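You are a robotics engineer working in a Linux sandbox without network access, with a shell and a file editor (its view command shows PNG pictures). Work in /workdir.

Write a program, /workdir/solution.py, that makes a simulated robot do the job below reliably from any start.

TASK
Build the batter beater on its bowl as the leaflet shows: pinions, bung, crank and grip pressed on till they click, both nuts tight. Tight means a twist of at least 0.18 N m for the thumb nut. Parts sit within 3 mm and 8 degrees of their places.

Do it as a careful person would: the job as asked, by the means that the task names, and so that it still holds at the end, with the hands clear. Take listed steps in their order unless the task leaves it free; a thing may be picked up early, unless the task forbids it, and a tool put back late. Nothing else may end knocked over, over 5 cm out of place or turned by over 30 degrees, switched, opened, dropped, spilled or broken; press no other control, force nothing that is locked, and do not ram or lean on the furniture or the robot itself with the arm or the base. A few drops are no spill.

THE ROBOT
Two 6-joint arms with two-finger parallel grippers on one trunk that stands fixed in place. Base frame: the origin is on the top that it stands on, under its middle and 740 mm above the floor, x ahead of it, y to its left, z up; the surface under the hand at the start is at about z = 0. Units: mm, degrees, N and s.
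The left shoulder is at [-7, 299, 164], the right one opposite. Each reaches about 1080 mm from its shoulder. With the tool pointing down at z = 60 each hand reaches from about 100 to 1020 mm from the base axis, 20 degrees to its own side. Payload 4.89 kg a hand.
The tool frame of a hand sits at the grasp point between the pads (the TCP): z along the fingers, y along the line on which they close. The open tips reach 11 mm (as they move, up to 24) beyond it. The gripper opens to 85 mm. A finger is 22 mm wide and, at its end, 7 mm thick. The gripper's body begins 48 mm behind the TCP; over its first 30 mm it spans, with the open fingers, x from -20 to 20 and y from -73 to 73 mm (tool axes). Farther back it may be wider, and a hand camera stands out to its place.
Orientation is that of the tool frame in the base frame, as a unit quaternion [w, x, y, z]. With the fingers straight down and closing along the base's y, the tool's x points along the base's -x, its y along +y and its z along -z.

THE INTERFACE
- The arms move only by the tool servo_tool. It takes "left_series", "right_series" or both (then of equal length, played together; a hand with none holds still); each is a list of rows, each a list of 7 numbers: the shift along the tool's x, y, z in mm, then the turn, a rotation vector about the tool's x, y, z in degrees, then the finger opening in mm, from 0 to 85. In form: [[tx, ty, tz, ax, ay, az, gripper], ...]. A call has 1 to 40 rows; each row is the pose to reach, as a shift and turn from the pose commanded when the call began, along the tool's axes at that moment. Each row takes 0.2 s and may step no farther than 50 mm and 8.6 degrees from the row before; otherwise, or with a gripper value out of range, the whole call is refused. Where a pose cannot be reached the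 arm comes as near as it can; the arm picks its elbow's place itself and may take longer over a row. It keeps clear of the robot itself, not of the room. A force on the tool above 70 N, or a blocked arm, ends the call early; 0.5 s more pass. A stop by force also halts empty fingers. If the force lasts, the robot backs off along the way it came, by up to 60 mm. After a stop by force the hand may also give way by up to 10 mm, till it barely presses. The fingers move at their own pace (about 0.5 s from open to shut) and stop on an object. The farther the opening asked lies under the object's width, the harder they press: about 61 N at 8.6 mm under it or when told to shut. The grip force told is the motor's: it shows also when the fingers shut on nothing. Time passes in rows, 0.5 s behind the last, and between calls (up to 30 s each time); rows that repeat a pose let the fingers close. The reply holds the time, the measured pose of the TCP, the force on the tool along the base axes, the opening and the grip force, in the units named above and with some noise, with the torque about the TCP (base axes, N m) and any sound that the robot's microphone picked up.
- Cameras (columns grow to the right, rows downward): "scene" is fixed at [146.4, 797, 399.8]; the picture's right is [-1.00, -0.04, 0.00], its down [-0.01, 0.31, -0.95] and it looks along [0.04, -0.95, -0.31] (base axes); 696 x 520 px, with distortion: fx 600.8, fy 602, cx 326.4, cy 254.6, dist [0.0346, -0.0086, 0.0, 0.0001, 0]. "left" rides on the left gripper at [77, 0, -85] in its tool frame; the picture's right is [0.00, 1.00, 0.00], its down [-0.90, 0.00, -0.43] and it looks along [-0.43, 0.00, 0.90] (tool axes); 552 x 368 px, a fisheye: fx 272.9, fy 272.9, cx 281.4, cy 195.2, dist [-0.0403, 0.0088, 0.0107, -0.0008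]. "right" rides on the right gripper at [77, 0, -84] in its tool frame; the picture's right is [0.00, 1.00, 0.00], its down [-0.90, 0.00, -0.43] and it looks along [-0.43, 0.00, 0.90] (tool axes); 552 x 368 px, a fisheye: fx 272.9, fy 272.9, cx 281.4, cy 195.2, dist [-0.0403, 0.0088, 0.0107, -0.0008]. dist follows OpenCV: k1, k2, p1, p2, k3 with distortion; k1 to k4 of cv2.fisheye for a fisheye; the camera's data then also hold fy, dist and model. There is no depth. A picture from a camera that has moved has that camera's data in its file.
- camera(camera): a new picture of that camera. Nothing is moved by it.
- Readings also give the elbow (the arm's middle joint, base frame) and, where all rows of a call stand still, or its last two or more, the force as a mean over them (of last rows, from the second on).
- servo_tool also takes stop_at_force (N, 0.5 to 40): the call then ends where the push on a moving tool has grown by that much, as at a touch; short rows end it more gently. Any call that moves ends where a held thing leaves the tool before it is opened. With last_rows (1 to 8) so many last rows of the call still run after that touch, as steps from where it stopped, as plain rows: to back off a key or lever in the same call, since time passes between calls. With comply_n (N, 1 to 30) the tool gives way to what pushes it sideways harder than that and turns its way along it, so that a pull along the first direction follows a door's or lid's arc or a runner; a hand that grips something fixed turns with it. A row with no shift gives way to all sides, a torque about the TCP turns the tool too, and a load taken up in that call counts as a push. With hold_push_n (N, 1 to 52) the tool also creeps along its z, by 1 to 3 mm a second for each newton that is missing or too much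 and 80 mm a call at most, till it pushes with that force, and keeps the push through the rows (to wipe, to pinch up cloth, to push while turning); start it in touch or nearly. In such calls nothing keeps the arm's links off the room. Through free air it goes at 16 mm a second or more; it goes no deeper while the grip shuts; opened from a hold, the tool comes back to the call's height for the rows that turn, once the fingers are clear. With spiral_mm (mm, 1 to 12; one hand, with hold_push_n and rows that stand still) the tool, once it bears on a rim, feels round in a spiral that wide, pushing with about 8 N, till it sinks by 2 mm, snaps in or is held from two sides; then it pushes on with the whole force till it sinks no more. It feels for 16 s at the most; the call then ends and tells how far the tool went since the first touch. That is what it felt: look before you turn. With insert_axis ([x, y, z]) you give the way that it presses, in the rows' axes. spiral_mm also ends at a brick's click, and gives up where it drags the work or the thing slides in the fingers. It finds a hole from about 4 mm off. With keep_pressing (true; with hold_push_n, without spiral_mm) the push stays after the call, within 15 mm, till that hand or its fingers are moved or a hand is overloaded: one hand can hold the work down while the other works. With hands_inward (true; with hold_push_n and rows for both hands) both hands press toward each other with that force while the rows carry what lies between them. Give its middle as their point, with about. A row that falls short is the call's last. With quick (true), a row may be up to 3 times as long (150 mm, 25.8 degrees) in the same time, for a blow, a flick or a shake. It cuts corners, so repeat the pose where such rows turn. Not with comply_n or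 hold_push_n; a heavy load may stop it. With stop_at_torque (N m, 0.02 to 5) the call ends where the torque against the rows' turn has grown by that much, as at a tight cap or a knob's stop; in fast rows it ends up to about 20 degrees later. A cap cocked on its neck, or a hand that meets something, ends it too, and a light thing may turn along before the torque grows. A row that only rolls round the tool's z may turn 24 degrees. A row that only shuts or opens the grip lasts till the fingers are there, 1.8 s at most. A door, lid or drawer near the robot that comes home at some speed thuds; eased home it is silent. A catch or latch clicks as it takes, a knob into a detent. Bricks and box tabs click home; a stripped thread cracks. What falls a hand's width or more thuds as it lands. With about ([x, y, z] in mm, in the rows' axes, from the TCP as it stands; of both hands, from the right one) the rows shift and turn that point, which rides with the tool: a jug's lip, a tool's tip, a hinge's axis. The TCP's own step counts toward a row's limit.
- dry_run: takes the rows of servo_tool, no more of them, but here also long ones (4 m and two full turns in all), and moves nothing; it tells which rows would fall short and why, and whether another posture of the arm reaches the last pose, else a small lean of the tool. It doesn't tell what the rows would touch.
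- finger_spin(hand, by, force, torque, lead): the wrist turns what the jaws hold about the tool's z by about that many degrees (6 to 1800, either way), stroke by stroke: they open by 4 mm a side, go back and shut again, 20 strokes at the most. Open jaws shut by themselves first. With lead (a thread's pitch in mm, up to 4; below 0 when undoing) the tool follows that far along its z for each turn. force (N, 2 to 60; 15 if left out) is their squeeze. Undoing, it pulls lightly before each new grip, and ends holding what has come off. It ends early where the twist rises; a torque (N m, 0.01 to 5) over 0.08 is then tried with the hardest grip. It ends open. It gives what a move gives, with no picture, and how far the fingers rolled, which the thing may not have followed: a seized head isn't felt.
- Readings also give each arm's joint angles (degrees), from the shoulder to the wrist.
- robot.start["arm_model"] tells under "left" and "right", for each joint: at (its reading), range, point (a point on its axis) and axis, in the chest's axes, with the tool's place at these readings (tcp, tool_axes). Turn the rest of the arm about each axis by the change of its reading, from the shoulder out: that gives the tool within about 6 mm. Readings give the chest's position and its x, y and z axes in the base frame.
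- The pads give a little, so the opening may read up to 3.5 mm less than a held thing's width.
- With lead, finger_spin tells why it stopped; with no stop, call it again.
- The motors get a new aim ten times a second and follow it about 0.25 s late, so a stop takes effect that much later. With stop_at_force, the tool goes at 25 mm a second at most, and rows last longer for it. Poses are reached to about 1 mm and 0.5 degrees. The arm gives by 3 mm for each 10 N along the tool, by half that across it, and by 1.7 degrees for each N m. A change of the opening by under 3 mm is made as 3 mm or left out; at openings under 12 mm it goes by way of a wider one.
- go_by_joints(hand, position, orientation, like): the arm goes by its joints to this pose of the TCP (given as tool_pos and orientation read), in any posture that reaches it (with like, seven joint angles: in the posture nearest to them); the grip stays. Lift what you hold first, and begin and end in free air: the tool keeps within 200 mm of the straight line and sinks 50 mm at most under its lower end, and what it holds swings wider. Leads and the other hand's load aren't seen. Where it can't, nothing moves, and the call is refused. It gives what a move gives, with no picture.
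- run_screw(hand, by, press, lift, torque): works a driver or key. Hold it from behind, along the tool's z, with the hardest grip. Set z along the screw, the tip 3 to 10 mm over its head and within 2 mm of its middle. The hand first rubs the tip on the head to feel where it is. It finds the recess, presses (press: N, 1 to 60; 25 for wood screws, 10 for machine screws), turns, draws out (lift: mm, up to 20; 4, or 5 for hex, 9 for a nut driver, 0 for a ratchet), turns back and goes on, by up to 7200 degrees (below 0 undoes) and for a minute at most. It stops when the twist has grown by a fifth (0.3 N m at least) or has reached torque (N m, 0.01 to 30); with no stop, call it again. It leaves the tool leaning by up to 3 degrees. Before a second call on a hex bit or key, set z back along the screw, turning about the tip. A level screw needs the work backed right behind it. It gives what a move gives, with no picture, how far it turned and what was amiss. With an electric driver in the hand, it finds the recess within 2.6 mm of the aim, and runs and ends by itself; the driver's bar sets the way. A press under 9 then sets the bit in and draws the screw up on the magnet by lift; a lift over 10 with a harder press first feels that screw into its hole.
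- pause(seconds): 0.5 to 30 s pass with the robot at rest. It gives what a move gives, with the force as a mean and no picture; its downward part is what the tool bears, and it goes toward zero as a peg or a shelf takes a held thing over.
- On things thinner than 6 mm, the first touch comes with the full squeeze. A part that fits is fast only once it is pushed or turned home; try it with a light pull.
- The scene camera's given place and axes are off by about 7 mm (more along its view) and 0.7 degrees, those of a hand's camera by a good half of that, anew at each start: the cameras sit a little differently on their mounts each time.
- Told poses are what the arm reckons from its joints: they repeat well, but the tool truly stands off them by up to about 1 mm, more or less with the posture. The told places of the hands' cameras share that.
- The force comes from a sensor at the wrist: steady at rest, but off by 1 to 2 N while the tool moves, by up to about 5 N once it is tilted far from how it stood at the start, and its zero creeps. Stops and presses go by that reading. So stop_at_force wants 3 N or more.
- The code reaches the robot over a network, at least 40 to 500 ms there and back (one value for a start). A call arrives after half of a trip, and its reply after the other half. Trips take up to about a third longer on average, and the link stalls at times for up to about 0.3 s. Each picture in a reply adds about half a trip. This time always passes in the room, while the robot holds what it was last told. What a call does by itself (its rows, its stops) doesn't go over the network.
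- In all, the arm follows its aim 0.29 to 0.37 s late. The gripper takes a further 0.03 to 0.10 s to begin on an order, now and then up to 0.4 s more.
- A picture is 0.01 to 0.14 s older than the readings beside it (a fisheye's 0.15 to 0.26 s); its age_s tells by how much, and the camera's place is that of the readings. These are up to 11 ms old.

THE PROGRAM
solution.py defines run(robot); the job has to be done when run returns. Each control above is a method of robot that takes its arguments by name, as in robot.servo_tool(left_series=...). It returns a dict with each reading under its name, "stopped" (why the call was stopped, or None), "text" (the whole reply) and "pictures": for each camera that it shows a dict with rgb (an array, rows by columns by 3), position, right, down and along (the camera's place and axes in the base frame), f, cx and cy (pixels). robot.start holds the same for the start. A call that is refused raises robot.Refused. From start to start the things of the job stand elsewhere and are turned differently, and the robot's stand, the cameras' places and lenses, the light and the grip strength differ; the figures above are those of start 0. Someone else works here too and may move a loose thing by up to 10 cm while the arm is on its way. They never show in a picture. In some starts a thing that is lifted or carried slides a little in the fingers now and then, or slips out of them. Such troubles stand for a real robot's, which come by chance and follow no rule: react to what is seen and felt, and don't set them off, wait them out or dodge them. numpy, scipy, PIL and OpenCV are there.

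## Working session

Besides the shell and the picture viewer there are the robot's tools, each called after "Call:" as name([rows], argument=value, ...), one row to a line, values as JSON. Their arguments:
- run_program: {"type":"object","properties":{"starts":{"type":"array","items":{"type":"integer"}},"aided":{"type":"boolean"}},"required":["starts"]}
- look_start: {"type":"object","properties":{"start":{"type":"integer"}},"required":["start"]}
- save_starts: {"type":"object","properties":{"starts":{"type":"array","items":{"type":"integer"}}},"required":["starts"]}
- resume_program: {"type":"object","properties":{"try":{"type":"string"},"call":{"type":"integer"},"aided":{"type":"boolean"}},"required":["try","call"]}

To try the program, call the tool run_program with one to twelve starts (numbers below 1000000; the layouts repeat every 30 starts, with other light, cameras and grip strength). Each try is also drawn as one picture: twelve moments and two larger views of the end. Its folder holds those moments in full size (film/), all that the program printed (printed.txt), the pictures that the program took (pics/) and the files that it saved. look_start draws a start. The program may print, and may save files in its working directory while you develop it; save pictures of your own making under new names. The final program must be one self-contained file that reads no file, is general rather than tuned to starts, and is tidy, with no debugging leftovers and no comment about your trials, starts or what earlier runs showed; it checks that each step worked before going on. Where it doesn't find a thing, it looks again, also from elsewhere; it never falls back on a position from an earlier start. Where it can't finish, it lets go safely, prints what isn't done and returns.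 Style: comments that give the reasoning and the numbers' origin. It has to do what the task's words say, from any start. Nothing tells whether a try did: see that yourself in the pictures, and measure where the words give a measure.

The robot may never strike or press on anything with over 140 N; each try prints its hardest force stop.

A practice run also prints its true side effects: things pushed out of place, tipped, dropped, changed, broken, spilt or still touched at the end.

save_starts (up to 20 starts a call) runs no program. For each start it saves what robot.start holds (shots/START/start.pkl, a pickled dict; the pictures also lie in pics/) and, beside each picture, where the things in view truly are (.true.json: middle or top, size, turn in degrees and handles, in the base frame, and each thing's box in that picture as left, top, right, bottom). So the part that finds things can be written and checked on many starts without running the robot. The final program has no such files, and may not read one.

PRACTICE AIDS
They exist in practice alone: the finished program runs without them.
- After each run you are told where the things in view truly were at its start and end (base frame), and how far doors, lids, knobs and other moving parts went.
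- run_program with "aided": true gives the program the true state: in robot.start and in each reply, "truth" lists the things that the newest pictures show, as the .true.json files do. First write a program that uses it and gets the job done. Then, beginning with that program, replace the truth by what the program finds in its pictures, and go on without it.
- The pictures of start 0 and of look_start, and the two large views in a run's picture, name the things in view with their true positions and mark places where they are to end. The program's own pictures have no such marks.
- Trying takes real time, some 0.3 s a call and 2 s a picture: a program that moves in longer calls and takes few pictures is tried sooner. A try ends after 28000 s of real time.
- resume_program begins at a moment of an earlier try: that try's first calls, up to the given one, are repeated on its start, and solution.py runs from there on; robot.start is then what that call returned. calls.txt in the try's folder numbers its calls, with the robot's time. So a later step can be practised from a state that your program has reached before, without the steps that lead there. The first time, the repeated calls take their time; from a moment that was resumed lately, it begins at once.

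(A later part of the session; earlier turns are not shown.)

Call:
run_program(starts=[66,67,68,69,70,71,72,73,74,75], aided=true)

```text
start 66: the program ran to its end; ended at 1282 s after 592 calls; force stops 0; side effects: none; picture: runs/060_start66/film.png
truly, at the start (base frame, mm): whisking bowl middle [173.0, -4.0, 44.0], turned -91.0 degrees; wire whisk head middle [192.0, 245.0, 64.0], turned -90.0 degrees; wire whisk head middle [192.0, 155.0, 64.0], turned -90.0 degrees; gear deck middle [52.0, 200.0, 39.0], turned -90.0 degrees; beater bush middle [5.0, -164.0, 17.0], turned -90.0 degrees; bridge post middle [121.0, -164.0, 24.0], turned -90.0 degrees; beater bush middle [5.0, -230.0, 17.0], turned -90.0 degrees; bridge post middle [121.0, -230.0, 24.0], turned -90.0 degrees; gear washer middle [121.0, -296.0, 15.0], turned -90.0 degrees; drive gear middle [188.0, -168.0, 38.0], turned -90.0 degrees; gear bridge middle [262.0, 200.0, 15.0], turned 0.0 degrees; small pinion middle [63.0, -164.0, 15.0], turned -90.0 degrees; thumb nut middle [5.0, -296.0, 17.0], turned -90.0 degrees; small pinion middle [63.0, -230.0, 15.0], turned -90.0 degrees; thumb nut middle [63.0, -296.0, 17.0], turned -90.0 degrees; beater crank middle [258.0, -204.0, 22.0], turned -90.0 degrees
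truly, at the end (base frame, mm): whisking bowl middle [178.0, -4.0, 44.0], turned -93.0 degrees; wire whisk head middle [179.0, 31.0, 59.0], turned -93.0 degrees; gear deck middle [178.0, -3.0, 109.0], turned -91.0 degrees; beater bush middle [178.0, 31.0, 95.0], turned -9.0 degrees; bridge post middle [223.0, -4.0, 106.0], turned 179.0 degrees; bridge post middle [131.0, -2.0, 106.0], turned 179.0 degrees; drive gear middle [178.0, -3.0, 130.0], turned -90.0 degrees; gear bridge middle [177.0, -3.0, 124.0], turned -91.0 degrees; small pinion middle [176.0, -37.0, 107.0], turned -90.0 degrees; thumb nut middle [224.0, -4.0, 136.0], turned -113.0 degrees; small pinion middle [178.0, 31.0, 107.0], turned -95.0 degrees; thumb nut middle [132.0, -2.0, 136.0], turned -110.0 degrees; beater crank middle [178.0, -28.0, 157.0], turned -90.0 degrees; crank grip middle [178.0, -53.0, 170.0], turned -91.0 degrees; filler bung middle [137.0, -35.0, 96.0], turned -101.0 degrees; parts board middle [130.0, -230.0, 5.0], turned -90.0 degrees
[127s #53 p19] Trying again: the whisk slipped out.
[718s #338 p90] Trying again: the post was not between the fingers.
[1282s #592 p136] The batter beater is built.

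start 67: the program ran to its end; ended at 1065 s after 506 calls; force stops 0; side effects: none; picture: runs/060_start67/film.png
truly, at the start (base frame, mm): whisking bowl middle [168.0, -28.0, 44.0], turned -90.0 degrees; wire whisk head middle [192.0, 245.0, 64.0], turned -90.0 degrees; wire whisk head middle [192.0, 155.0, 64.0], turned -90.0 degrees; gear deck middle [52.0, 200.0, 39.0], turned -90.0 degrees; beater bush middle [5.0, -164.0, 17.0], turned -90.0 degrees; bridge post middle [121.0, -164.0, 24.0], turned -90.0 degrees; beater bush middle [5.0, -230.0, 17.0], turned -90.0 degrees; bridge post middle [121.0, -230.0, 24.0], turned -90.0 degrees; gear washer middle [121.0, -296.0, 15.0], turned -90.0 degrees; drive gear middle [188.0, -168.0, 38.0], turned -90.0 degrees; gear bridge middle [262.0, 200.0, 15.0], turned 0.0 degrees; small pinion middle [63.0, -164.0, 15.0], turned -90.0 degrees; thumb nut middle [5.0, -296.0, 17.0], turned -90.0 degrees; small pinion middle [63.0, -230.0, 15.0], turned -90.0 degrees; thumb nut middle [63.0, -296.0, 17.0], turned -90.0 degrees; beater crank middle [258.0, -204.0, 22.0], turned -90.0 degrees
truly, at the end (base frame, mm): whisking bowl middle [172.0, -29.0, 44.0], turned -93.0 degrees; wire whisk head middle [173.0, 6.0, 59.0], turned -93.0 degrees; gear deck middle [171.0, -28.0, 109.0], turned -92.0 degrees; beater bush middle [172.0, 6.0, 95.0], turned -3.0 degrees; bridge post middle [125.0, -26.0, 106.0], turned 178.0 degrees; drive gear middle [171.0, -28.0, 130.0], turned -93.0 degrees; gear bridge middle [171.0, -28.0, 124.0], turned -92.0 degrees; small pinion middle [172.0, 6.0, 107.0], turned -94.0 degrees; thumb nut middle [217.0, -30.0, 136.0], turned -114.0 degrees; small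 pinion middle [170.0, -62.0, 107.0], turned -90.0 degrees; thumb nut middle [125.0, -26.0, 136.0], turned -115.0 degrees; beater crank middle [170.0, -53.0, 157.0], turned -93.0 degrees; crank grip middle [169.0, -77.0, 171.0], turned -92.0 degrees; filler bung middle [130.0, -59.0, 96.0], turned -93.0 degrees; parts board middle [130.0, -230.0, 5.0], turned -90.0 degrees; parts board middle [130.0, 190.0, 11.0], turned -90.0 degrees
[1065s #506 p116] The batter beater is built.

start 68: the program ran to its end; ended at 969 s after 504 calls; force stops 0; side effects: none; picture: runs/060_start68/film.png
truly, at the start (base frame, mm): whisking bowl middle [144.0, -17.0, 44.0], turned -87.0 degrees; wire whisk head middle [192.0, 245.0, 64.0], turned -90.0 degrees; wire whisk head middle [192.0, 155.0, 64.0], turned -90.0 degrees; gear deck middle [52.0, 200.0, 39.0], turned -90.0 degrees; beater bush middle [5.0, -164.0, 17.0], turned -90.0 degrees; bridge post middle [121.0, -164.0, 24.0], turned -90.0 degrees; beater bush middle [5.0, -230.0, 17.0], turned -90.0 degrees; bridge post middle [121.0, -230.0, 24.0], turned -90.0 degrees; gear washer middle [121.0, -296.0, 15.0], turned -90.0 degrees; drive gear middle [188.0, -168.0, 38.0], turned -90.0 degrees; gear bridge middle [262.0, 200.0, 15.0], turned 0.0 degrees; thumb nut middle [5.0, -296.0, 17.0], turned -90.0 degrees; small pinion middle [63.0, -230.0, 15.0], turned -90.0 degrees; thumb nut middle [63.0, -296.0, 17.0], turned -90.0 degrees; beater crank middle [258.0, -204.0, 22.0], turned -90.0 degrees; crank grip middle [185.0, -238.0, 27.0], turned -90.0 degrees
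truly, at the end (base frame, mm): whisking bowl middle [171.0, -15.0, 44.0], turned -94.0 degrees; wire whisk head middle [173.0, 19.0, 59.0], turned -94.0 degrees; gear deck middle [170.0, -14.0, 109.0], turned -93.0 degrees; beater bush middle [173.0, 19.0, 95.0], turned -3.0 degrees; bridge post middle [124.0, -11.0, 106.0], turned 177.0 degrees; bridge post middle [216.0, -17.0, 106.0], turned 176.0 degrees; drive gear middle [170.0, -15.0, 130.0], turned -92.0 degrees; gear bridge middle [170.0, -14.0, 124.0], turned -93.0 degrees; small pinion middle [173.0, 19.0, 107.0], turned -97.0 degrees; thumb nut middle [125.0, -12.0, 136.0], turned -114.0 degrees; small pinion middle [168.0, -48.0, 107.0], turned -94.0 degrees; thumb nut middle [216.0, -17.0, 136.0], turned -114.0 degrees; beater crank middle [169.0, -39.0, 157.0], turned -93.0 degrees; crank grip middle [168.0, -63.0, 171.0], turned -94.0 degrees; filler bung middle [129.0, -45.0, 96.0], turned -93.0 degrees; parts board middle [130.0, -230.0, 5.0], turned -90.0 degrees
[969s #504 p118] The batter beater is built.

start 69: the program ran to its end; ended at 987 s after 518 calls; force stops 0; side effects: none; picture: runs/060_start69/film.png
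truly, at the start (base frame, mm): whisking bowl middle [162.0, -9.0, 44.0], turned -93.0 degrees; wire whisk head middle [192.0, 245.0, 64.0], turned -90.0 degrees; wire whisk head middle [192.0, 155.0, 64.0], turned -90.0 degrees; gear deck middle [52.0, 200.0, 39.0], turned -90.0 degrees; beater bush middle [5.0, -164.0, 17.0], turned -90.0 degrees; bridge post middle [121.0, -164.0, 24.0], turned -90.0 degrees; beater bush middle [5.0, -230.0, 17.0], turned -90.0 degrees; bridge post middle [121.0, -230.0, 24.0], turned -90.0 degrees; gear washer middle [121.0, -296.0, 15.0], turned -90.0 degrees; drive gear middle [188.0, -168.0, 38.0], turned -90.0 degrees; gear bridge middle [262.0, 200.0, 15.0], turned 0.0 degrees; small pinion middle [63.0, -164.0, 15.0], turned -90.0 degrees; thumb nut middle [5.0, -296.0, 17.0], turned -90.0 degrees; small pinion middle [63.0, -230.0, 15.0], turned -90.0 degrees; thumb nut middle [63.0, -296.0, 17.0], turned -90.0 degrees; beater crank middle [258.0, -204.0, 22.0], turned -90.0 degrees
truly, at the end (base frame, mm): whisking bowl middle [165.0, -12.0, 44.0], turned -98.0 degrees; wire whisk head middle [169.0, 22.0, 59.0], turned -98.0 degrees; gear deck middle [165.0, -11.0, 109.0], turned -98.0 degrees; beater bush middle [169.0, 23.0, 95.0], turned -7.0 degrees; bridge post middle [119.0, -5.0, 106.0], turned 173.0 degrees; bridge post middle [210.0, -17.0, 106.0], turned 173.0 degrees; drive gear middle [164.0, -12.0, 130.0], turned -97.0 degrees; gear bridge middle [164.0, -11.0, 124.0], turned -97.0 degrees; small pinion middle [169.0, 23.0, 107.0], turned -97.0 degrees; thumb nut middle [210.0, -17.0, 136.0], turned -119.0 degrees; small pinion middle [160.0, -45.0, 107.0], turned -96.0 degrees; thumb nut middle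 [119.0, -5.0, 136.0], turned -120.0 degrees; beater crank middle [162.0, -36.0, 157.0], turned -97.0 degrees; crank grip middle [159.0, -61.0, 170.0], turned -99.0 degrees; filler bung middle [121.0, -38.0, 96.0], turned -98.0 degrees; parts board middle [130.0, -230.0, 5.0], turned -90.0 degrees
[987s #518 p117] The batter beater is built.

start 70: the program ran to its end; ended at 962 s after 502 calls; force stops 0; side effects: none; picture: runs/060_start70/film.png
truly, at the start (base frame, mm): whisking bowl middle [167.0, -33.0, 44.0], turned -89.0 degrees; wire whisk head middle [194.0, 231.0, 64.0], turned -91.0 degrees; wire whisk head middle [193.0, 141.0, 64.0], turned -91.0 degrees; gear deck middle [53.0, 188.0, 39.0], turned -91.0 degrees; beater bush middle [5.0, -164.0, 17.0], turned -90.0 degrees; bridge post middle [121.0, -164.0, 24.0], turned -90.0 degrees; beater bush middle [5.0, -230.0, 17.0], turned -90.0 degrees; bridge post middle [121.0, -230.0, 24.0], turned -90.0 degrees; gear washer middle [121.0, -296.0, 15.0], turned -90.0 degrees; drive gear middle [188.0, -168.0, 38.0], turned -90.0 degrees; gear bridge middle [263.0, 186.0, 15.0], turned -1.0 degrees; small pinion middle [63.0, -164.0, 15.0], turned -90.0 degrees; thumb nut middle [5.0, -296.0, 17.0], turned -90.0 degrees; small pinion middle [63.0, -230.0, 15.0], turned -90.0 degrees; thumb nut middle [63.0, -296.0, 17.0], turned -90.0 degrees; beater crank middle [258.0, -204.0, 22.0], turned -90.0 degrees
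truly, at the end (base frame, mm): whisking bowl middle [170.0, -35.0, 44.0], turned -89.0 degrees; wire whisk head middle [169.0, -1.0, 59.0], turned -90.0 degrees; gear deck middle [170.0, -34.0, 109.0], turned -87.0 degrees; drive gear middle [170.0, -35.0, 130.0], turned -87.0 degrees; gear bridge middle [170.0, -35.0, 124.0], turned -87.0 degrees; small pinion middle [168.0, 0.0, 107.0], turned -90.0 degrees; thumb nut middle [216.0, -32.0, 136.0], turned -107.0 degrees; small pinion middle [172.0, -68.0, 107.0], turned -88.0 degrees; thumb nut middle [124.0, -37.0, 136.0], turned -105.0 degrees; beater crank middle [172.0, -59.0, 157.0], turned -85.0 degrees; crank grip middle [174.0, -83.0, 171.0], turned -87.0 degrees; filler bung middle [132.0, -70.0, 96.0], turned -86.0 degrees; parts board middle [130.0, -230.0, 5.0], turned -90.0 degrees; parts board middle [131.0, 177.0, 11.0], turned -91.0 degrees; batter beater leaflet middle [464.0, -265.0, 133.0], turned -101.0 degrees
[962s #502 p116] The batter beater is built.

start 71: the program ran to its end; ended at 1144 s after 507 calls; force stops 0; side effects: none; picture: runs/060_start71/film.png
truly, at the start (base frame, mm): whisking bowl middle [139.0, -16.0, 44.0], turned -92.0 degrees; wire whisk head middle [193.0, 244.0, 64.0], turned -91.0 degrees; wire whisk head middle [191.0, 154.0, 64.0], turned -91.0 degrees; gear deck middle [52.0, 201.0, 39.0], turned -91.0 degrees; beater bush middle [5.0, -164.0, 17.0], turned -90.0 degrees; bridge post middle [121.0, -164.0, 24.0], turned -90.0 degrees; beater bush middle [5.0, -230.0, 17.0], turned -90.0 degrees; bridge post middle [121.0, -230.0, 24.0], turned -90.0 degrees; gear washer middle [121.0, -296.0, 15.0], turned -90.0 degrees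; drive gear middle [188.0, -168.0, 38.0], turned -90.0 degrees; gear bridge middle [262.0, 198.0, 15.0], turned -1.0 degrees; small pinion middle [63.0, -164.0, 15.0], turned -90.0 degrees; thumb nut middle [5.0, -296.0, 17.0], turned -90.0 degrees; small pinion middle [63.0, -230.0, 15.0], turned -90.0 degrees; thumb nut middle [63.0, -296.0, 17.0], turned -90.0 degrees; beater crank middle [258.0, -204.0, 22.0], turned -90.0 degrees
truly, at the end (base frame, mm): whisking bowl middle [173.0, -16.0, 44.0], turned -95.0 degrees; wire whisk head middle [176.0, 19.0, 59.0], turned -96.0 degrees; gear deck middle [174.0, -15.0, 109.0], turned -93.0 degrees; drive gear middle [173.0, -16.0, 130.0], turned -94.0 degrees; gear bridge middle [173.0, -15.0, 124.0], turned -93.0 degrees; small pinion middle [176.0, 19.0, 107.0], turned -94.0 degrees; thumb nut middle [128.0, -13.0, 136.0], turned -117.0 degrees; small pinion middle [171.0, -49.0, 107.0], turned -92.0 degrees; thumb nut middle [219.0, -18.0, 136.0], turned -115.0 degrees; beater crank middle [172.0, -41.0, 157.0], turned -93.0 degrees; crank grip middle [171.0, -65.0, 170.0], turned -93.0 degrees; filler bung middle [132.0, -46.0, 96.0], turned -93.0 degrees; parts board middle [130.0, -230.0, 5.0], turned -90.0 degrees; parts board middle [130.0, 189.0, 11.0], turned -91.0 degrees; batter beater leaflet middle [428.0, -315.0, 133.0], turned -89.0 degrees
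[1144s #507 p117] The batter beater is built.

start 72: the program ran to its end; ended at 1032 s after 527 calls; force stops 0; side effects: none; picture: runs/060_start72/film.png
truly, at the start (base frame, mm): whisking bowl middle [163.0, -20.0, 44.0], turned -82.0 degrees; wire whisk head middle [192.0, 245.0, 64.0], turned -90.0 degrees; wire whisk head middle [192.0, 155.0, 64.0], turned -90.0 degrees; gear deck middle [52.0, 200.0, 39.0], turned -90.0 degrees; beater bush middle [5.0, -164.0, 17.0], turned -90.0 degrees; bridge post middle [121.0, -164.0, 24.0], turned -90.0 degrees; beater bush middle [5.0, -230.0, 17.0], turned -90.0 degrees; bridge post middle [121.0, -230.0, 24.0], turned -90.0 degrees; gear washer middle [121.0, -296.0, 15.0], turned -90.0 degrees; drive gear middle [188.0, -168.0, 38.0], turned -90.0 degrees; gear bridge middle [262.0, 200.0, 15.0], turned 0.0 degrees; small pinion middle [63.0, -164.0, 15.0], turned -90.0 degrees; thumb nut middle [5.0, -296.0, 17.0], turned -90.0 degrees; small pinion middle [63.0, -230.0, 15.0], turned -90.0 degrees; thumb nut middle [63.0, -296.0, 17.0], turned -90.0 degrees; beater crank middle [258.0, -204.0, 22.0], turned -90.0 degrees
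truly, at the end (base frame, mm): whisking bowl middle [167.0, -20.0, 44.0], turned -85.0 degrees; wire whisk head middle [163.0, 14.0, 59.0], turned -84.0 degrees; gear deck middle [167.0, -20.0, 109.0], turned -82.0 degrees; bridge post middle [121.0, -26.0, 106.0], turned -171.0 degrees; beater bush middle [162.0, 14.0, 95.0], turned -80.0 degrees; bridge post middle [212.0, -13.0, 106.0], turned -171.0 degrees; drive gear middle [167.0, -20.0, 130.0], turned -82.0 degrees; gear bridge middle [167.0, -20.0, 124.0], turned -81.0 degrees; small pinion middle [162.0, 14.0, 107.0], turned -85.0 degrees; thumb nut middle [212.0, -13.0, 136.0], turned -104.0 degrees; small pinion middle [171.0, -54.0, 107.0], turned -83.0 degrees; thumb nut middle [121.0, -27.0, 136.0], turned -105.0 degrees; beater crank middle [170.0, -45.0, 157.0], turned -82.0 degrees; crank grip middle [173.0, -69.0, 170.0], turned -81.0 degrees; filler bung middle [132.0, -58.0, 96.0], turned -82.0 degrees; parts board middle [130.0, -230.0, 5.0], turned -90.0 degrees
[249s #117 p40] Trying again: the fingers met something on their way down.
[1032s #527 p120] The batter beater is built.

start 73: the program ran to its end; ended at 1045 s after 513 calls; force stops 0; side effects: none; picture: runs/060_start73/film.png
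truly, at the start (base frame, mm): whisking bowl middle [146.0, -6.0, 44.0], turned -94.0 degrees; wire whisk head middle [192.0, 245.0, 64.0], turned -90.0 degrees; gear deck middle [52.0, 200.0, 39.0], turned -90.0 degrees; beater bush middle [5.0, -164.0, 17.0], turned -90.0 degrees; bridge post middle [121.0, -164.0, 24.0], turned -90.0 degrees; beater bush middle [5.0, -230.0, 17.0], turned -90.0 degrees; bridge post middle [121.0, -230.0, 24.0], turned -90.0 degrees; gear washer middle [121.0, -296.0, 15.0], turned -90.0 degrees; drive gear middle [188.0, -168.0, 38.0], turned -90.0 degrees; gear bridge middle [262.0, 200.0, 15.0], turned 0.0 degrees; thumb nut middle [5.0, -296.0, 17.0], turned -90.0 degrees; small pinion middle [63.0, -230.0, 15.0], turned -90.0 degrees; thumb nut middle [63.0, -296.0, 17.0], turned -90.0 degrees; beater crank middle [258.0, -204.0, 22.0], turned -90.0 degrees; crank grip middle [185.0, -238.0, 27.0], turned -90.0 degrees; filler bung middle [185.0, -298.0, 19.0], turned -90.0 degrees
truly, at the end (base frame, mm): whisking bowl middle [169.0, -5.0, 44.0], turned -95.0 degrees; wire whisk head middle [172.0, 29.0, 59.0], turned -96.0 degrees; gear deck middle [169.0, -5.0, 109.0], turned -94.0 degrees; drive gear middle [169.0, -5.0, 130.0], turned -94.0 degrees; gear bridge middle [169.0, -4.0, 124.0], turned -94.0 degrees; small pinion middle [172.0, 29.0, 107.0], turned -97.0 degrees; thumb nut middle [215.0, -8.0, 136.0], turned -115.0 degrees; small pinion middle [167.0, -38.0, 107.0], turned -94.0 degrees; thumb nut middle [124.0, -1.0, 136.0], turned -113.0 degrees; beater crank middle [168.0, -29.0, 157.0], turned -93.0 degrees; crank grip middle [167.0, -53.0, 171.0], turned -94.0 degrees; filler bung middle [127.0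, -35.0, 96.0], turned -94.0 degrees; parts board middle [130.0, -230.0, 5.0], turned -90.0 degrees; parts board middle [130.0, 190.0, 11.0], turned -90.0 degrees; batter beater leaflet middle [433.0, -283.0, 133.0], turned -89.0 degrees
[1044s #513 p117] The batter beater is built.

start 74: the program ran to its end; ended at 990 s after 526 calls; force stops 0; side effects: none; picture: runs/060_start74/film.png
truly, at the start (base frame, mm): whisking bowl middle [133.0, -24.0, 44.0], turned -93.0 degrees; wire whisk head middle [192.0, 245.0, 64.0], turned -90.0 degrees; wire whisk head middle [192.0, 155.0, 64.0], turned -90.0 degrees; gear deck middle [52.0, 200.0, 39.0], turned -90.0 degrees; beater bush middle [5.0, -164.0, 17.0], turned -90.0 degrees; bridge post middle [121.0, -164.0, 24.0], turned -90.0 degrees; beater bush middle [5.0, -230.0, 17.0], turned -90.0 degrees; bridge post middle [121.0, -230.0, 24.0], turned -90.0 degrees; gear washer middle [121.0, -296.0, 15.0], turned -90.0 degrees; drive gear middle [188.0, -168.0, 38.0], turned -90.0 degrees; gear bridge middle [262.0, 200.0, 15.0], turned 0.0 degrees; small pinion middle [63.0, -164.0, 15.0], turned -90.0 degrees; thumb nut middle [5.0, -296.0, 17.0], turned -90.0 degrees; small pinion middle [63.0, -230.0, 15.0], turned -90.0 degrees; thumb nut middle [63.0, -296.0, 17.0], turned -90.0 degrees; beater crank middle [258.0, -204.0, 22.0], turned -90.0 degrees
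truly, at the end (base frame, mm): whisking bowl middle [170.0, -23.0, 44.0], turned -98.0 degrees; wire whisk head middle [175.0, 11.0, 59.0], turned -98.0 degrees; gear deck middle [171.0, -22.0, 109.0], turned -96.0 degrees; beater bush middle [175.0, 11.0, 95.0], turned -7.0 degrees; bridge post middle [125.0, -17.0, 106.0], turned 173.0 degrees; beater bush middle [167.0, -56.0, 95.0], turned -96.0 degrees; drive gear middle [171.0, -23.0, 130.0], turned -94.0 degrees; gear bridge middle [171.0, -22.0, 124.0], turned -96.0 degrees; small pinion middle [175.0, 11.0, 107.0], turned -101.0 degrees; thumb nut middle [217.0, -27.0, 136.0], turned -119.0 degrees; small pinion middle [166.0, -56.0, 107.0], turned -99.0 degrees; thumb nut middle [125.0, -17.0, 136.0], turned -118.0 degrees; beater crank middle [168.0, -48.0, 157.0], turned -95.0 degrees; crank grip middle [166.0, -72.0, 170.0], turned -96.0 degrees; filler bung middle [127.0, -50.0, 96.0], turned -97.0 degrees; parts board middle [130.0, -230.0, 5.0], turned -90.0 degrees
[154s #77 p26] Trying again: the deck slipped out.
[990s #526 p123] The batter beater is built.

start 75: the program ran to its end; ended at 1135 s after 523 calls; force stops 0; side effects: none; picture: runs/060_start75/film.png
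truly, at the start (base frame, mm): whisking bowl middle [176.0, -3.0, 44.0], turned -91.0 degrees; wire whisk head middle [192.0, 245.0, 64.0], turned -90.0 degrees; wire whisk head middle [192.0, 155.0, 64.0], turned -90.0 degrees; gear deck middle [52.0, 200.0, 39.0], turned -90.0 degrees; beater bush middle [5.0, -164.0, 17.0], turned -90.0 degrees; bridge post middle [121.0, -164.0, 24.0], turned -90.0 degrees; beater bush middle [5.0, -230.0, 17.0], turned -90.0 degrees; bridge post middle [121.0, -230.0, 24.0], turned -90.0 degrees; gear washer middle [121.0, -296.0, 15.0], turned -90.0 degrees; drive gear middle [188.0, -168.0, 38.0], turned -90.0 degrees; gear bridge middle [262.0, 200.0, 15.0], turned 0.0 degrees; small pinion middle [63.0, -164.0, 15.0], turned -90.0 degrees; thumb nut middle [5.0, -296.0, 17.0], turned -90.0 degrees; small pinion middle [63.0, -230.0, 15.0], turned -90.0 degrees; thumb nut middle [63.0, -296.0, 17.0], turned -90.0 degrees; beater crank middle [258.0, -204.0, 22.0], turned -90.0 degrees
truly, at the end (base frame, mm): whisking bowl middle [177.0, -9.0, 44.0], turned -97.0 degrees; wire whisk head middle [181.0, 25.0, 59.0], turned -96.0 degrees; gear deck middle [177.0, -9.0, 109.0], turned -97.0 degrees; drive gear middle [177.0, -9.0, 130.0], turned -94.0 degrees; gear bridge middle [177.0, -9.0, 124.0], turned -98.0 degrees; small pinion middle [181.0, 25.0, 107.0], turned -99.0 degrees; thumb nut middle [223.0, -15.0, 136.0], turned -131.0 degrees; small pinion middle [173.0, -43.0, 107.0], turned -99.0 degrees; thumb nut middle [131.0, -3.0, 136.0], turned -114.0 degrees; beater crank middle [174.0, -34.0, 157.0], turned -97.0 degrees; crank grip middle [171.0, -58.0, 171.0], turned -95.0 degrees; filler bung middle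 [133.0, -36.0, 96.0], turned -97.0 degrees; parts board middle [130.0, -230.0, 5.0], turned -90.0 degrees; parts board middle [130.0, 190.0, 11.0], turned -90.0 degrees; batter beater leaflet middle [464.0, -261.0, 133.0], turned -101.0 degrees
[273s #116 p41] Trying again: the bush was not between the fingers.
[1135s #523 p121] The batter beater is built.
```

```bash
cd /workdir; python dev/sum.py 60
```

```text
060_start66 grip 60 | whisk:1 | whisk:0 !the whisk slipped out. | whisk:17 | deck:2 | bush:3 p | bush:2 | bung:1 snap20 | washer:2 | gear:1 | pinion:1 snap35 | pinion:1 snap35 | post:0 !the post was not between the fingers. | post:1 | post:3 | bridge:1 | nut:1 13x0.31 p | nut:1 13x0.32 p | crank:1 snap35 | grip:1 snap20
060_start67 grip 55 | whisk:1 | whisk:1 | deck:3 | bush:3 p | bush:2 | bung:1 snap35 | washer:1 | gear:1 | pinion:1 snap35 | pinion:1 snap20 | post:1 | post:2 | bridge:2 | nut:1 13x0.29 p | nut:1 13x0.29 p | crank:2 snap35 | grip:1 snap20
060_start68 grip 65 | whisk:1 lost | whisk:1 | deck:2 | bush:2 p | bush:2 | bung:2 snap20 | washer:1 | gear:1 | pinion:2 snap20 | pinion:1 snap35 | post:1 | post:1 | bridge:1 | nut:1 13x0.31 p | nut:1 13x0.3 p lost | crank:1 snap35 | grip:1 snap20
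060_start69 grip 58 | whisk:1 | whisk:1 | deck:2 | bush:3 p | bush:2 | bung:1 snap45 | washer:5 | gear:1 | pinion:1 snap20 | pinion:1 snap35 | post:1 | post:2 | bridge:1 | nut:1 13x0.28 p | nut:1 13x0.32 p | crank:2 snap35 | grip:1 snap20
060_start70 grip 62 | whisk:1 | whisk:1 | deck:2 | bush:2 | bush:2 p | bung:1 snap35 | washer:1 | gear:1 | pinion:1 snap35 | pinion:1 snap45 | post:1 | post:7 | bridge:1 | nut:1 13x0.34 p | nut:1 13x0.32 p | crank:1 snap20 | grip:1 snap35
060_start71 grip 64 | whisk:1 lost | whisk:1 | deck:2 | bush:2 p | bush:2 | bung:1 snap20 | washer:2 | gear:1 | pinion:1 snap35 | pinion:1 snap20 | post:2 | post:2 | bridge:1 | nut:1 13x0.26 p | nut:1 13x0.28 p | crank:1 snap20 | grip:1 snap20
060_start72 grip 49 | whisk:1 | whisk:1 | deck:2 | bush:0 p !the fingers met something on their way down. | bush:2 | bush:2 | bung:1 snap45 | washer:4 | gear:1 | pinion:1 snap35 | pinion:1 snap35 | post:1 | post:5 | bridge:1 | nut:1 13x0.27 p | nut:1 13x0.29 p | crank:1 snap20 | grip:2 snap20
060_start73 grip 54 | whisk:1 lost | whisk:1 | deck:2 | bush:2 | bush:2 p | bung:2 snap52 | washer:4 | gear:1 | pinion:2 snap35 | pinion:1 snap35 | post:1 | post:2 | bridge:1 | nut:1 13x0.31 p | nut:1 13x0.33 p | crank:1 snap35 | grip:1 snap20
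060_start74 grip 52 | whisk:1 lost | whisk:1 | deck:0 !the deck slipped out. | deck:2 | bush:2 p | bush:2 | bung:2 snap35 | washer:7 | gear:1 | pinion:1 snap35 | pinion:1 snap35 | post:1 | post:1 | bridge:1 | nut:1 13x0.28 p | nut:1 13x0.31 p | crank:1 snap20 | grip:1 snap20
060_start75 grip 60 | whisk:2 | whisk:1 | deck:2 | bush:0 !the bush was not between the fingers. | bush:2 | bush:2 p | bung:2 snap20 | washer:4 | gear:1 | pinion:1 snap35 | pinion:1 snap35 | post:1 | post:2 | bridge:1 | nut:3 13x0.34 p | nut:1 13x0.34 p | crank:2 snap35 | grip:1 snap20
```

```bash
cd /workdir && cp -r sol bak/sol_060 && wc -l sol/*.py && cat sol/head.py sol/motion.py
```

```text
   87 sol/head.py
  114 sol/motion.py
  192 sol/shapes.py
  837 sol/task.py
  325 sol/vision.py
 1555 total
"""Build the batter beater on its bowl, in the leaflet's order.

Every part is found by laying a model of its edges over the hand cameras' pictures. It is taken from above, seen again
in the jaws, and lowered onto its place by feel. A step counts as done once the part is seen on its seat and, where
that applies, its click is heard or its twist is measured. Units are mm, degrees and N; poses are 4 x 4 matrices.
"""
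import contextlib
import itertools
import math
from dataclasses import dataclass, field, replace

import cv2
import numpy as np
from scipy import fft
from scipy.spatial.transform import Rotation


class Trouble(Exception):
    """A step could not be done."""


# ---------------------------------------------------------------- geometry

def rigid(x=0.0, y=0.0, z=0.0, yaw=0.0):
    """4 x 4 pose of an upright thing."""
    c, s = math.cos(math.radians(yaw)), math.sin(math.radians(yaw))
    return np.array([[c, -s, 0, x], [s, c, 0, y], [0, 0, 1, z], [0, 0, 0, 1.0]])


def twist(six):
    """4 x 4 pose from a shift (mm) and a rotation vector (degrees)."""
    pose = np.eye(4)
    pose[:3, :3] = cv2.Rodrigues(np.radians(np.asarray(six[3:], float)))[0]
    pose[:3, 3] = six[:3]
    return pose


def untwist(pose):
    """The reverse of twist."""
    return np.r_[pose[:3, 3], np.degrees(cv2.Rodrigues(pose[:3, :3])[0].ravel())]


def tipped(tilt):
    """4 x 4 pose of a thing that is tipped about its y axis."""
    return twist([0, 0, 0, 0, tilt, 0])


def apply(pose, points):
    return np.asarray(points, float) @ pose[:3, :3].T + pose[:3, 3]


def yaw_of(pose):
    return math.degrees(math.atan2(pose[1, 0], pose[0, 0]))


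def tilt_of(pose):
    """The reverse of tipped, in whole degrees from -179 to 180."""
    return -round(wrap(round(math.degrees(math.atan2(pose[2, 0], pose[2, 2])))))


def wrap(angle, period=360.0):
    """The angle brought to within half a period of zero."""
    return (angle + period / 2) % period - period / 2


def heading(yaw):
    """Level unit vector."""
    return np.array([math.cos(math.radians(yaw)), math.sin(math.radians(yaw))])


def sunflower(index, spacing):
    """Points that cover a disc evenly from its middle outward; no place is farther from one than 1.2 spacings."""
    return spacing * math.sqrt(index) * heading(137.5 * index)


def apart(a, b):
    """Level distance between two poses."""
    return float(np.hypot(*(a[:2, 3] - b[:2, 3])))


def raised(pose, by):
    return rigid(z=by) @ pose


def upright(pose, z):
    """The pose without its lean, at this height."""
    return rigid(*pose[:2, 3], z, yaw_of(pose))


# ---------------------------------------------------------------- the arms

FINGERS_DOWN = np.diag([-1.0, 1.0, -1.0])
ROUNDING = np.array([0.8, 0.8, 0.8, 0.4, 0.4, 0.4])  # poses are reached to about 1 mm and 0.5 degrees
GIVE = 0.39  # mm that the command runs ahead of the tool for each N of push along it


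def tool_frame(pose):
    """4 x 4 frame of [x, y, z, yaw, pitch, roll]; at zero angles the fingers point down, the camera is to -x."""
    frame = np.eye(4)
    frame[:3, :3] = Rotation.from_euler('ZYX', [pose[3], -pose[4], pose[5]], degrees=True).as_matrix() @ FINGERS_DOWN
    frame[:3, 3] = pose[:3]
    return frame


def tool_pose(frame, near_yaw):
    """The reverse of tool_frame, with the yaw counted on from near_yaw."""
    yaw, pitch, roll = Rotation.from_matrix(frame[:3, :3] @ FINGERS_DOWN).as_euler('ZYX', degrees=True)
    return np.array([*frame[:3, 3], near_yaw + wrap(yaw - near_yaw), -pitch, roll])


class Arm:
    """Moves one hand through poses given in the base frame.

    servo_tool's rows count from the commanded pose, which is never told. `aim` stands in for it: it is reckoned on
    from the rows, and drawn toward the readings.
    """

    def __init__(self, robot, hand):
        self.robot, self.hand = robot, hand
        self.sounds = []
        self.opening = 85.0
        self.read(robot.start, 0.0)
        self.aim = self.pose.copy()

    def read(self, reply, near_yaw):
        w, x, y, z = reply[self.hand + '_orientation']
        self.frame = np.eye(4)
        self.frame[:3, :3] = Rotation.from_quat([x, y, z, w]).as_matrix()
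        self.frame[:3, 3] = reply[self.hand + '_tool_pos']
        self.pose = tool_pose(self.frame, near_yaw)
        self.gap = reply[self.hand + '_finger_gap']
        self.force = np.array(reply[self.hand + '_force'])
        self.moment = np.array(reply[self.hand + '_moment'])
        self.stopped = reply['stopped']
        self.short = any('out of reach' in key for key in reply)
        self.leant = any('leant on' in key for key in reply)
        if 'heard' in reply:
            self.sounds.append(reply['heard'])

    def path(self, way, step, turn):
        """Poses, each with its opening, at most step mm and turn degrees apart. A short waypoint keeps the remaining
        values; a bare number is a new opening, made while the hand stands still."""
        poses, a = [], np.r_[self.aim, self.opening]
        for point in way:
            b = np.r_[a[:6], point] if np.isscalar(point) else np.r_[point, a[len(point):]]
            length, angle = np.linalg.norm(b[:3] - a[:3]), np.linalg.norm(b[3:6] - a[3:6])
            count = max(1, math.ceil(length / step), math.ceil(angle / turn))
            poses += [a + (b - a) * (i + 1) / count for i in range(count)]
            a = b
        return poses

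    def rows(self, poses):
        """The argument of servo_tool or dry_run for these poses."""
        back, series = np.linalg.inv(tool_frame(self.aim)), []
        for pose in poses:
            step = back @ tool_frame(pose)
            turn = Rotation.from_matrix(step[:3, :3]).as_rotvec(degrees=True)
            series.append(np.r_[step[:3, 3], turn, np.clip(pose[6], 0, 85)].tolist())
        return {self.hand + '_series': series}

    def reaches(self, *way):
        """Whether the arm can go this way. Only the rows' ends are tried, so the last 110 mm down are cut fine."""
        *way, goal = way
        descent = [np.add(goal, [0, 0, over, 0, 0, 0]) for over in range(110, -1, -10)]
        return self.robot.dry_run(**self.rows(self.path(way + descent, 80, 30)[-40:]))['text'].startswith('every row')

    def move(self, *way, opening=None, step=40.0, turn=8.0, rest=0, **options):
        """Go through the waypoints, then rest for so many rows. True if nothing stopped the hand."""
        self.opening = self.opening if opening is None else opening
        poses = self.path(way or [self.aim], step, turn)
        poses += [poses[-1]] * rest
        while poses:
            # One call holds 40 rows, and its rotation vectors have to stay under half a turn.
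            count = min(40, next((i for i, pose in enumerate(poses) if abs(pose[3] - self.aim[3]) > 170), 40))
            now, poses = poses[:count], poses[count:]
            reply = self.robot.servo_tool(**self.rows(now), **options)
            self.opening = now[-1][6]
            self.read(reply, (self.aim[3] + now[-1][3]) / 2)
            self.track(now[-1][:6], options)
            if self.stopped or self.short or self.leant:
                return False
        return True

    def push(self):
        """The force with which the tool presses down; a reading is off by up to 3 N, or 6 N if the tool leans far."""
        return self.force[2] if self.force[2] > (3 if abs(self.pose[4]) < 20 else 7) else 0.0

    def track(self, goal, options):
        """Bring the stand-in for the commanded pose up to date after a call."""
        push = self.push()
        # The arm stops at whole millimetres and half degrees, so an error up to that says little about the command.
        # It is heeded in part after long moves, where it averages out, and not at all in fine ones.
        error, far = self.pose - goal, np.linalg.norm(goal[:3] - self.aim[:3]) > 30
        self.aim = self.pose - np.clip(error, -ROUNDING, ROUNDING) * (0.7 if far else 1)
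        if push or 'hold_push_n' in options:
            self.aim[[0, 1, 4, 5]] = goal[[0, 1, 4, 5]]  # a pressing arm bends sideways and springs back
        if push or self.stopped or 'hold_push_n' in options:
            self.aim[2] = self.pose[2] - GIVE * push

    def to_height(self, z, **options):
        return self.move([*self.aim[:2], z], **options)
```

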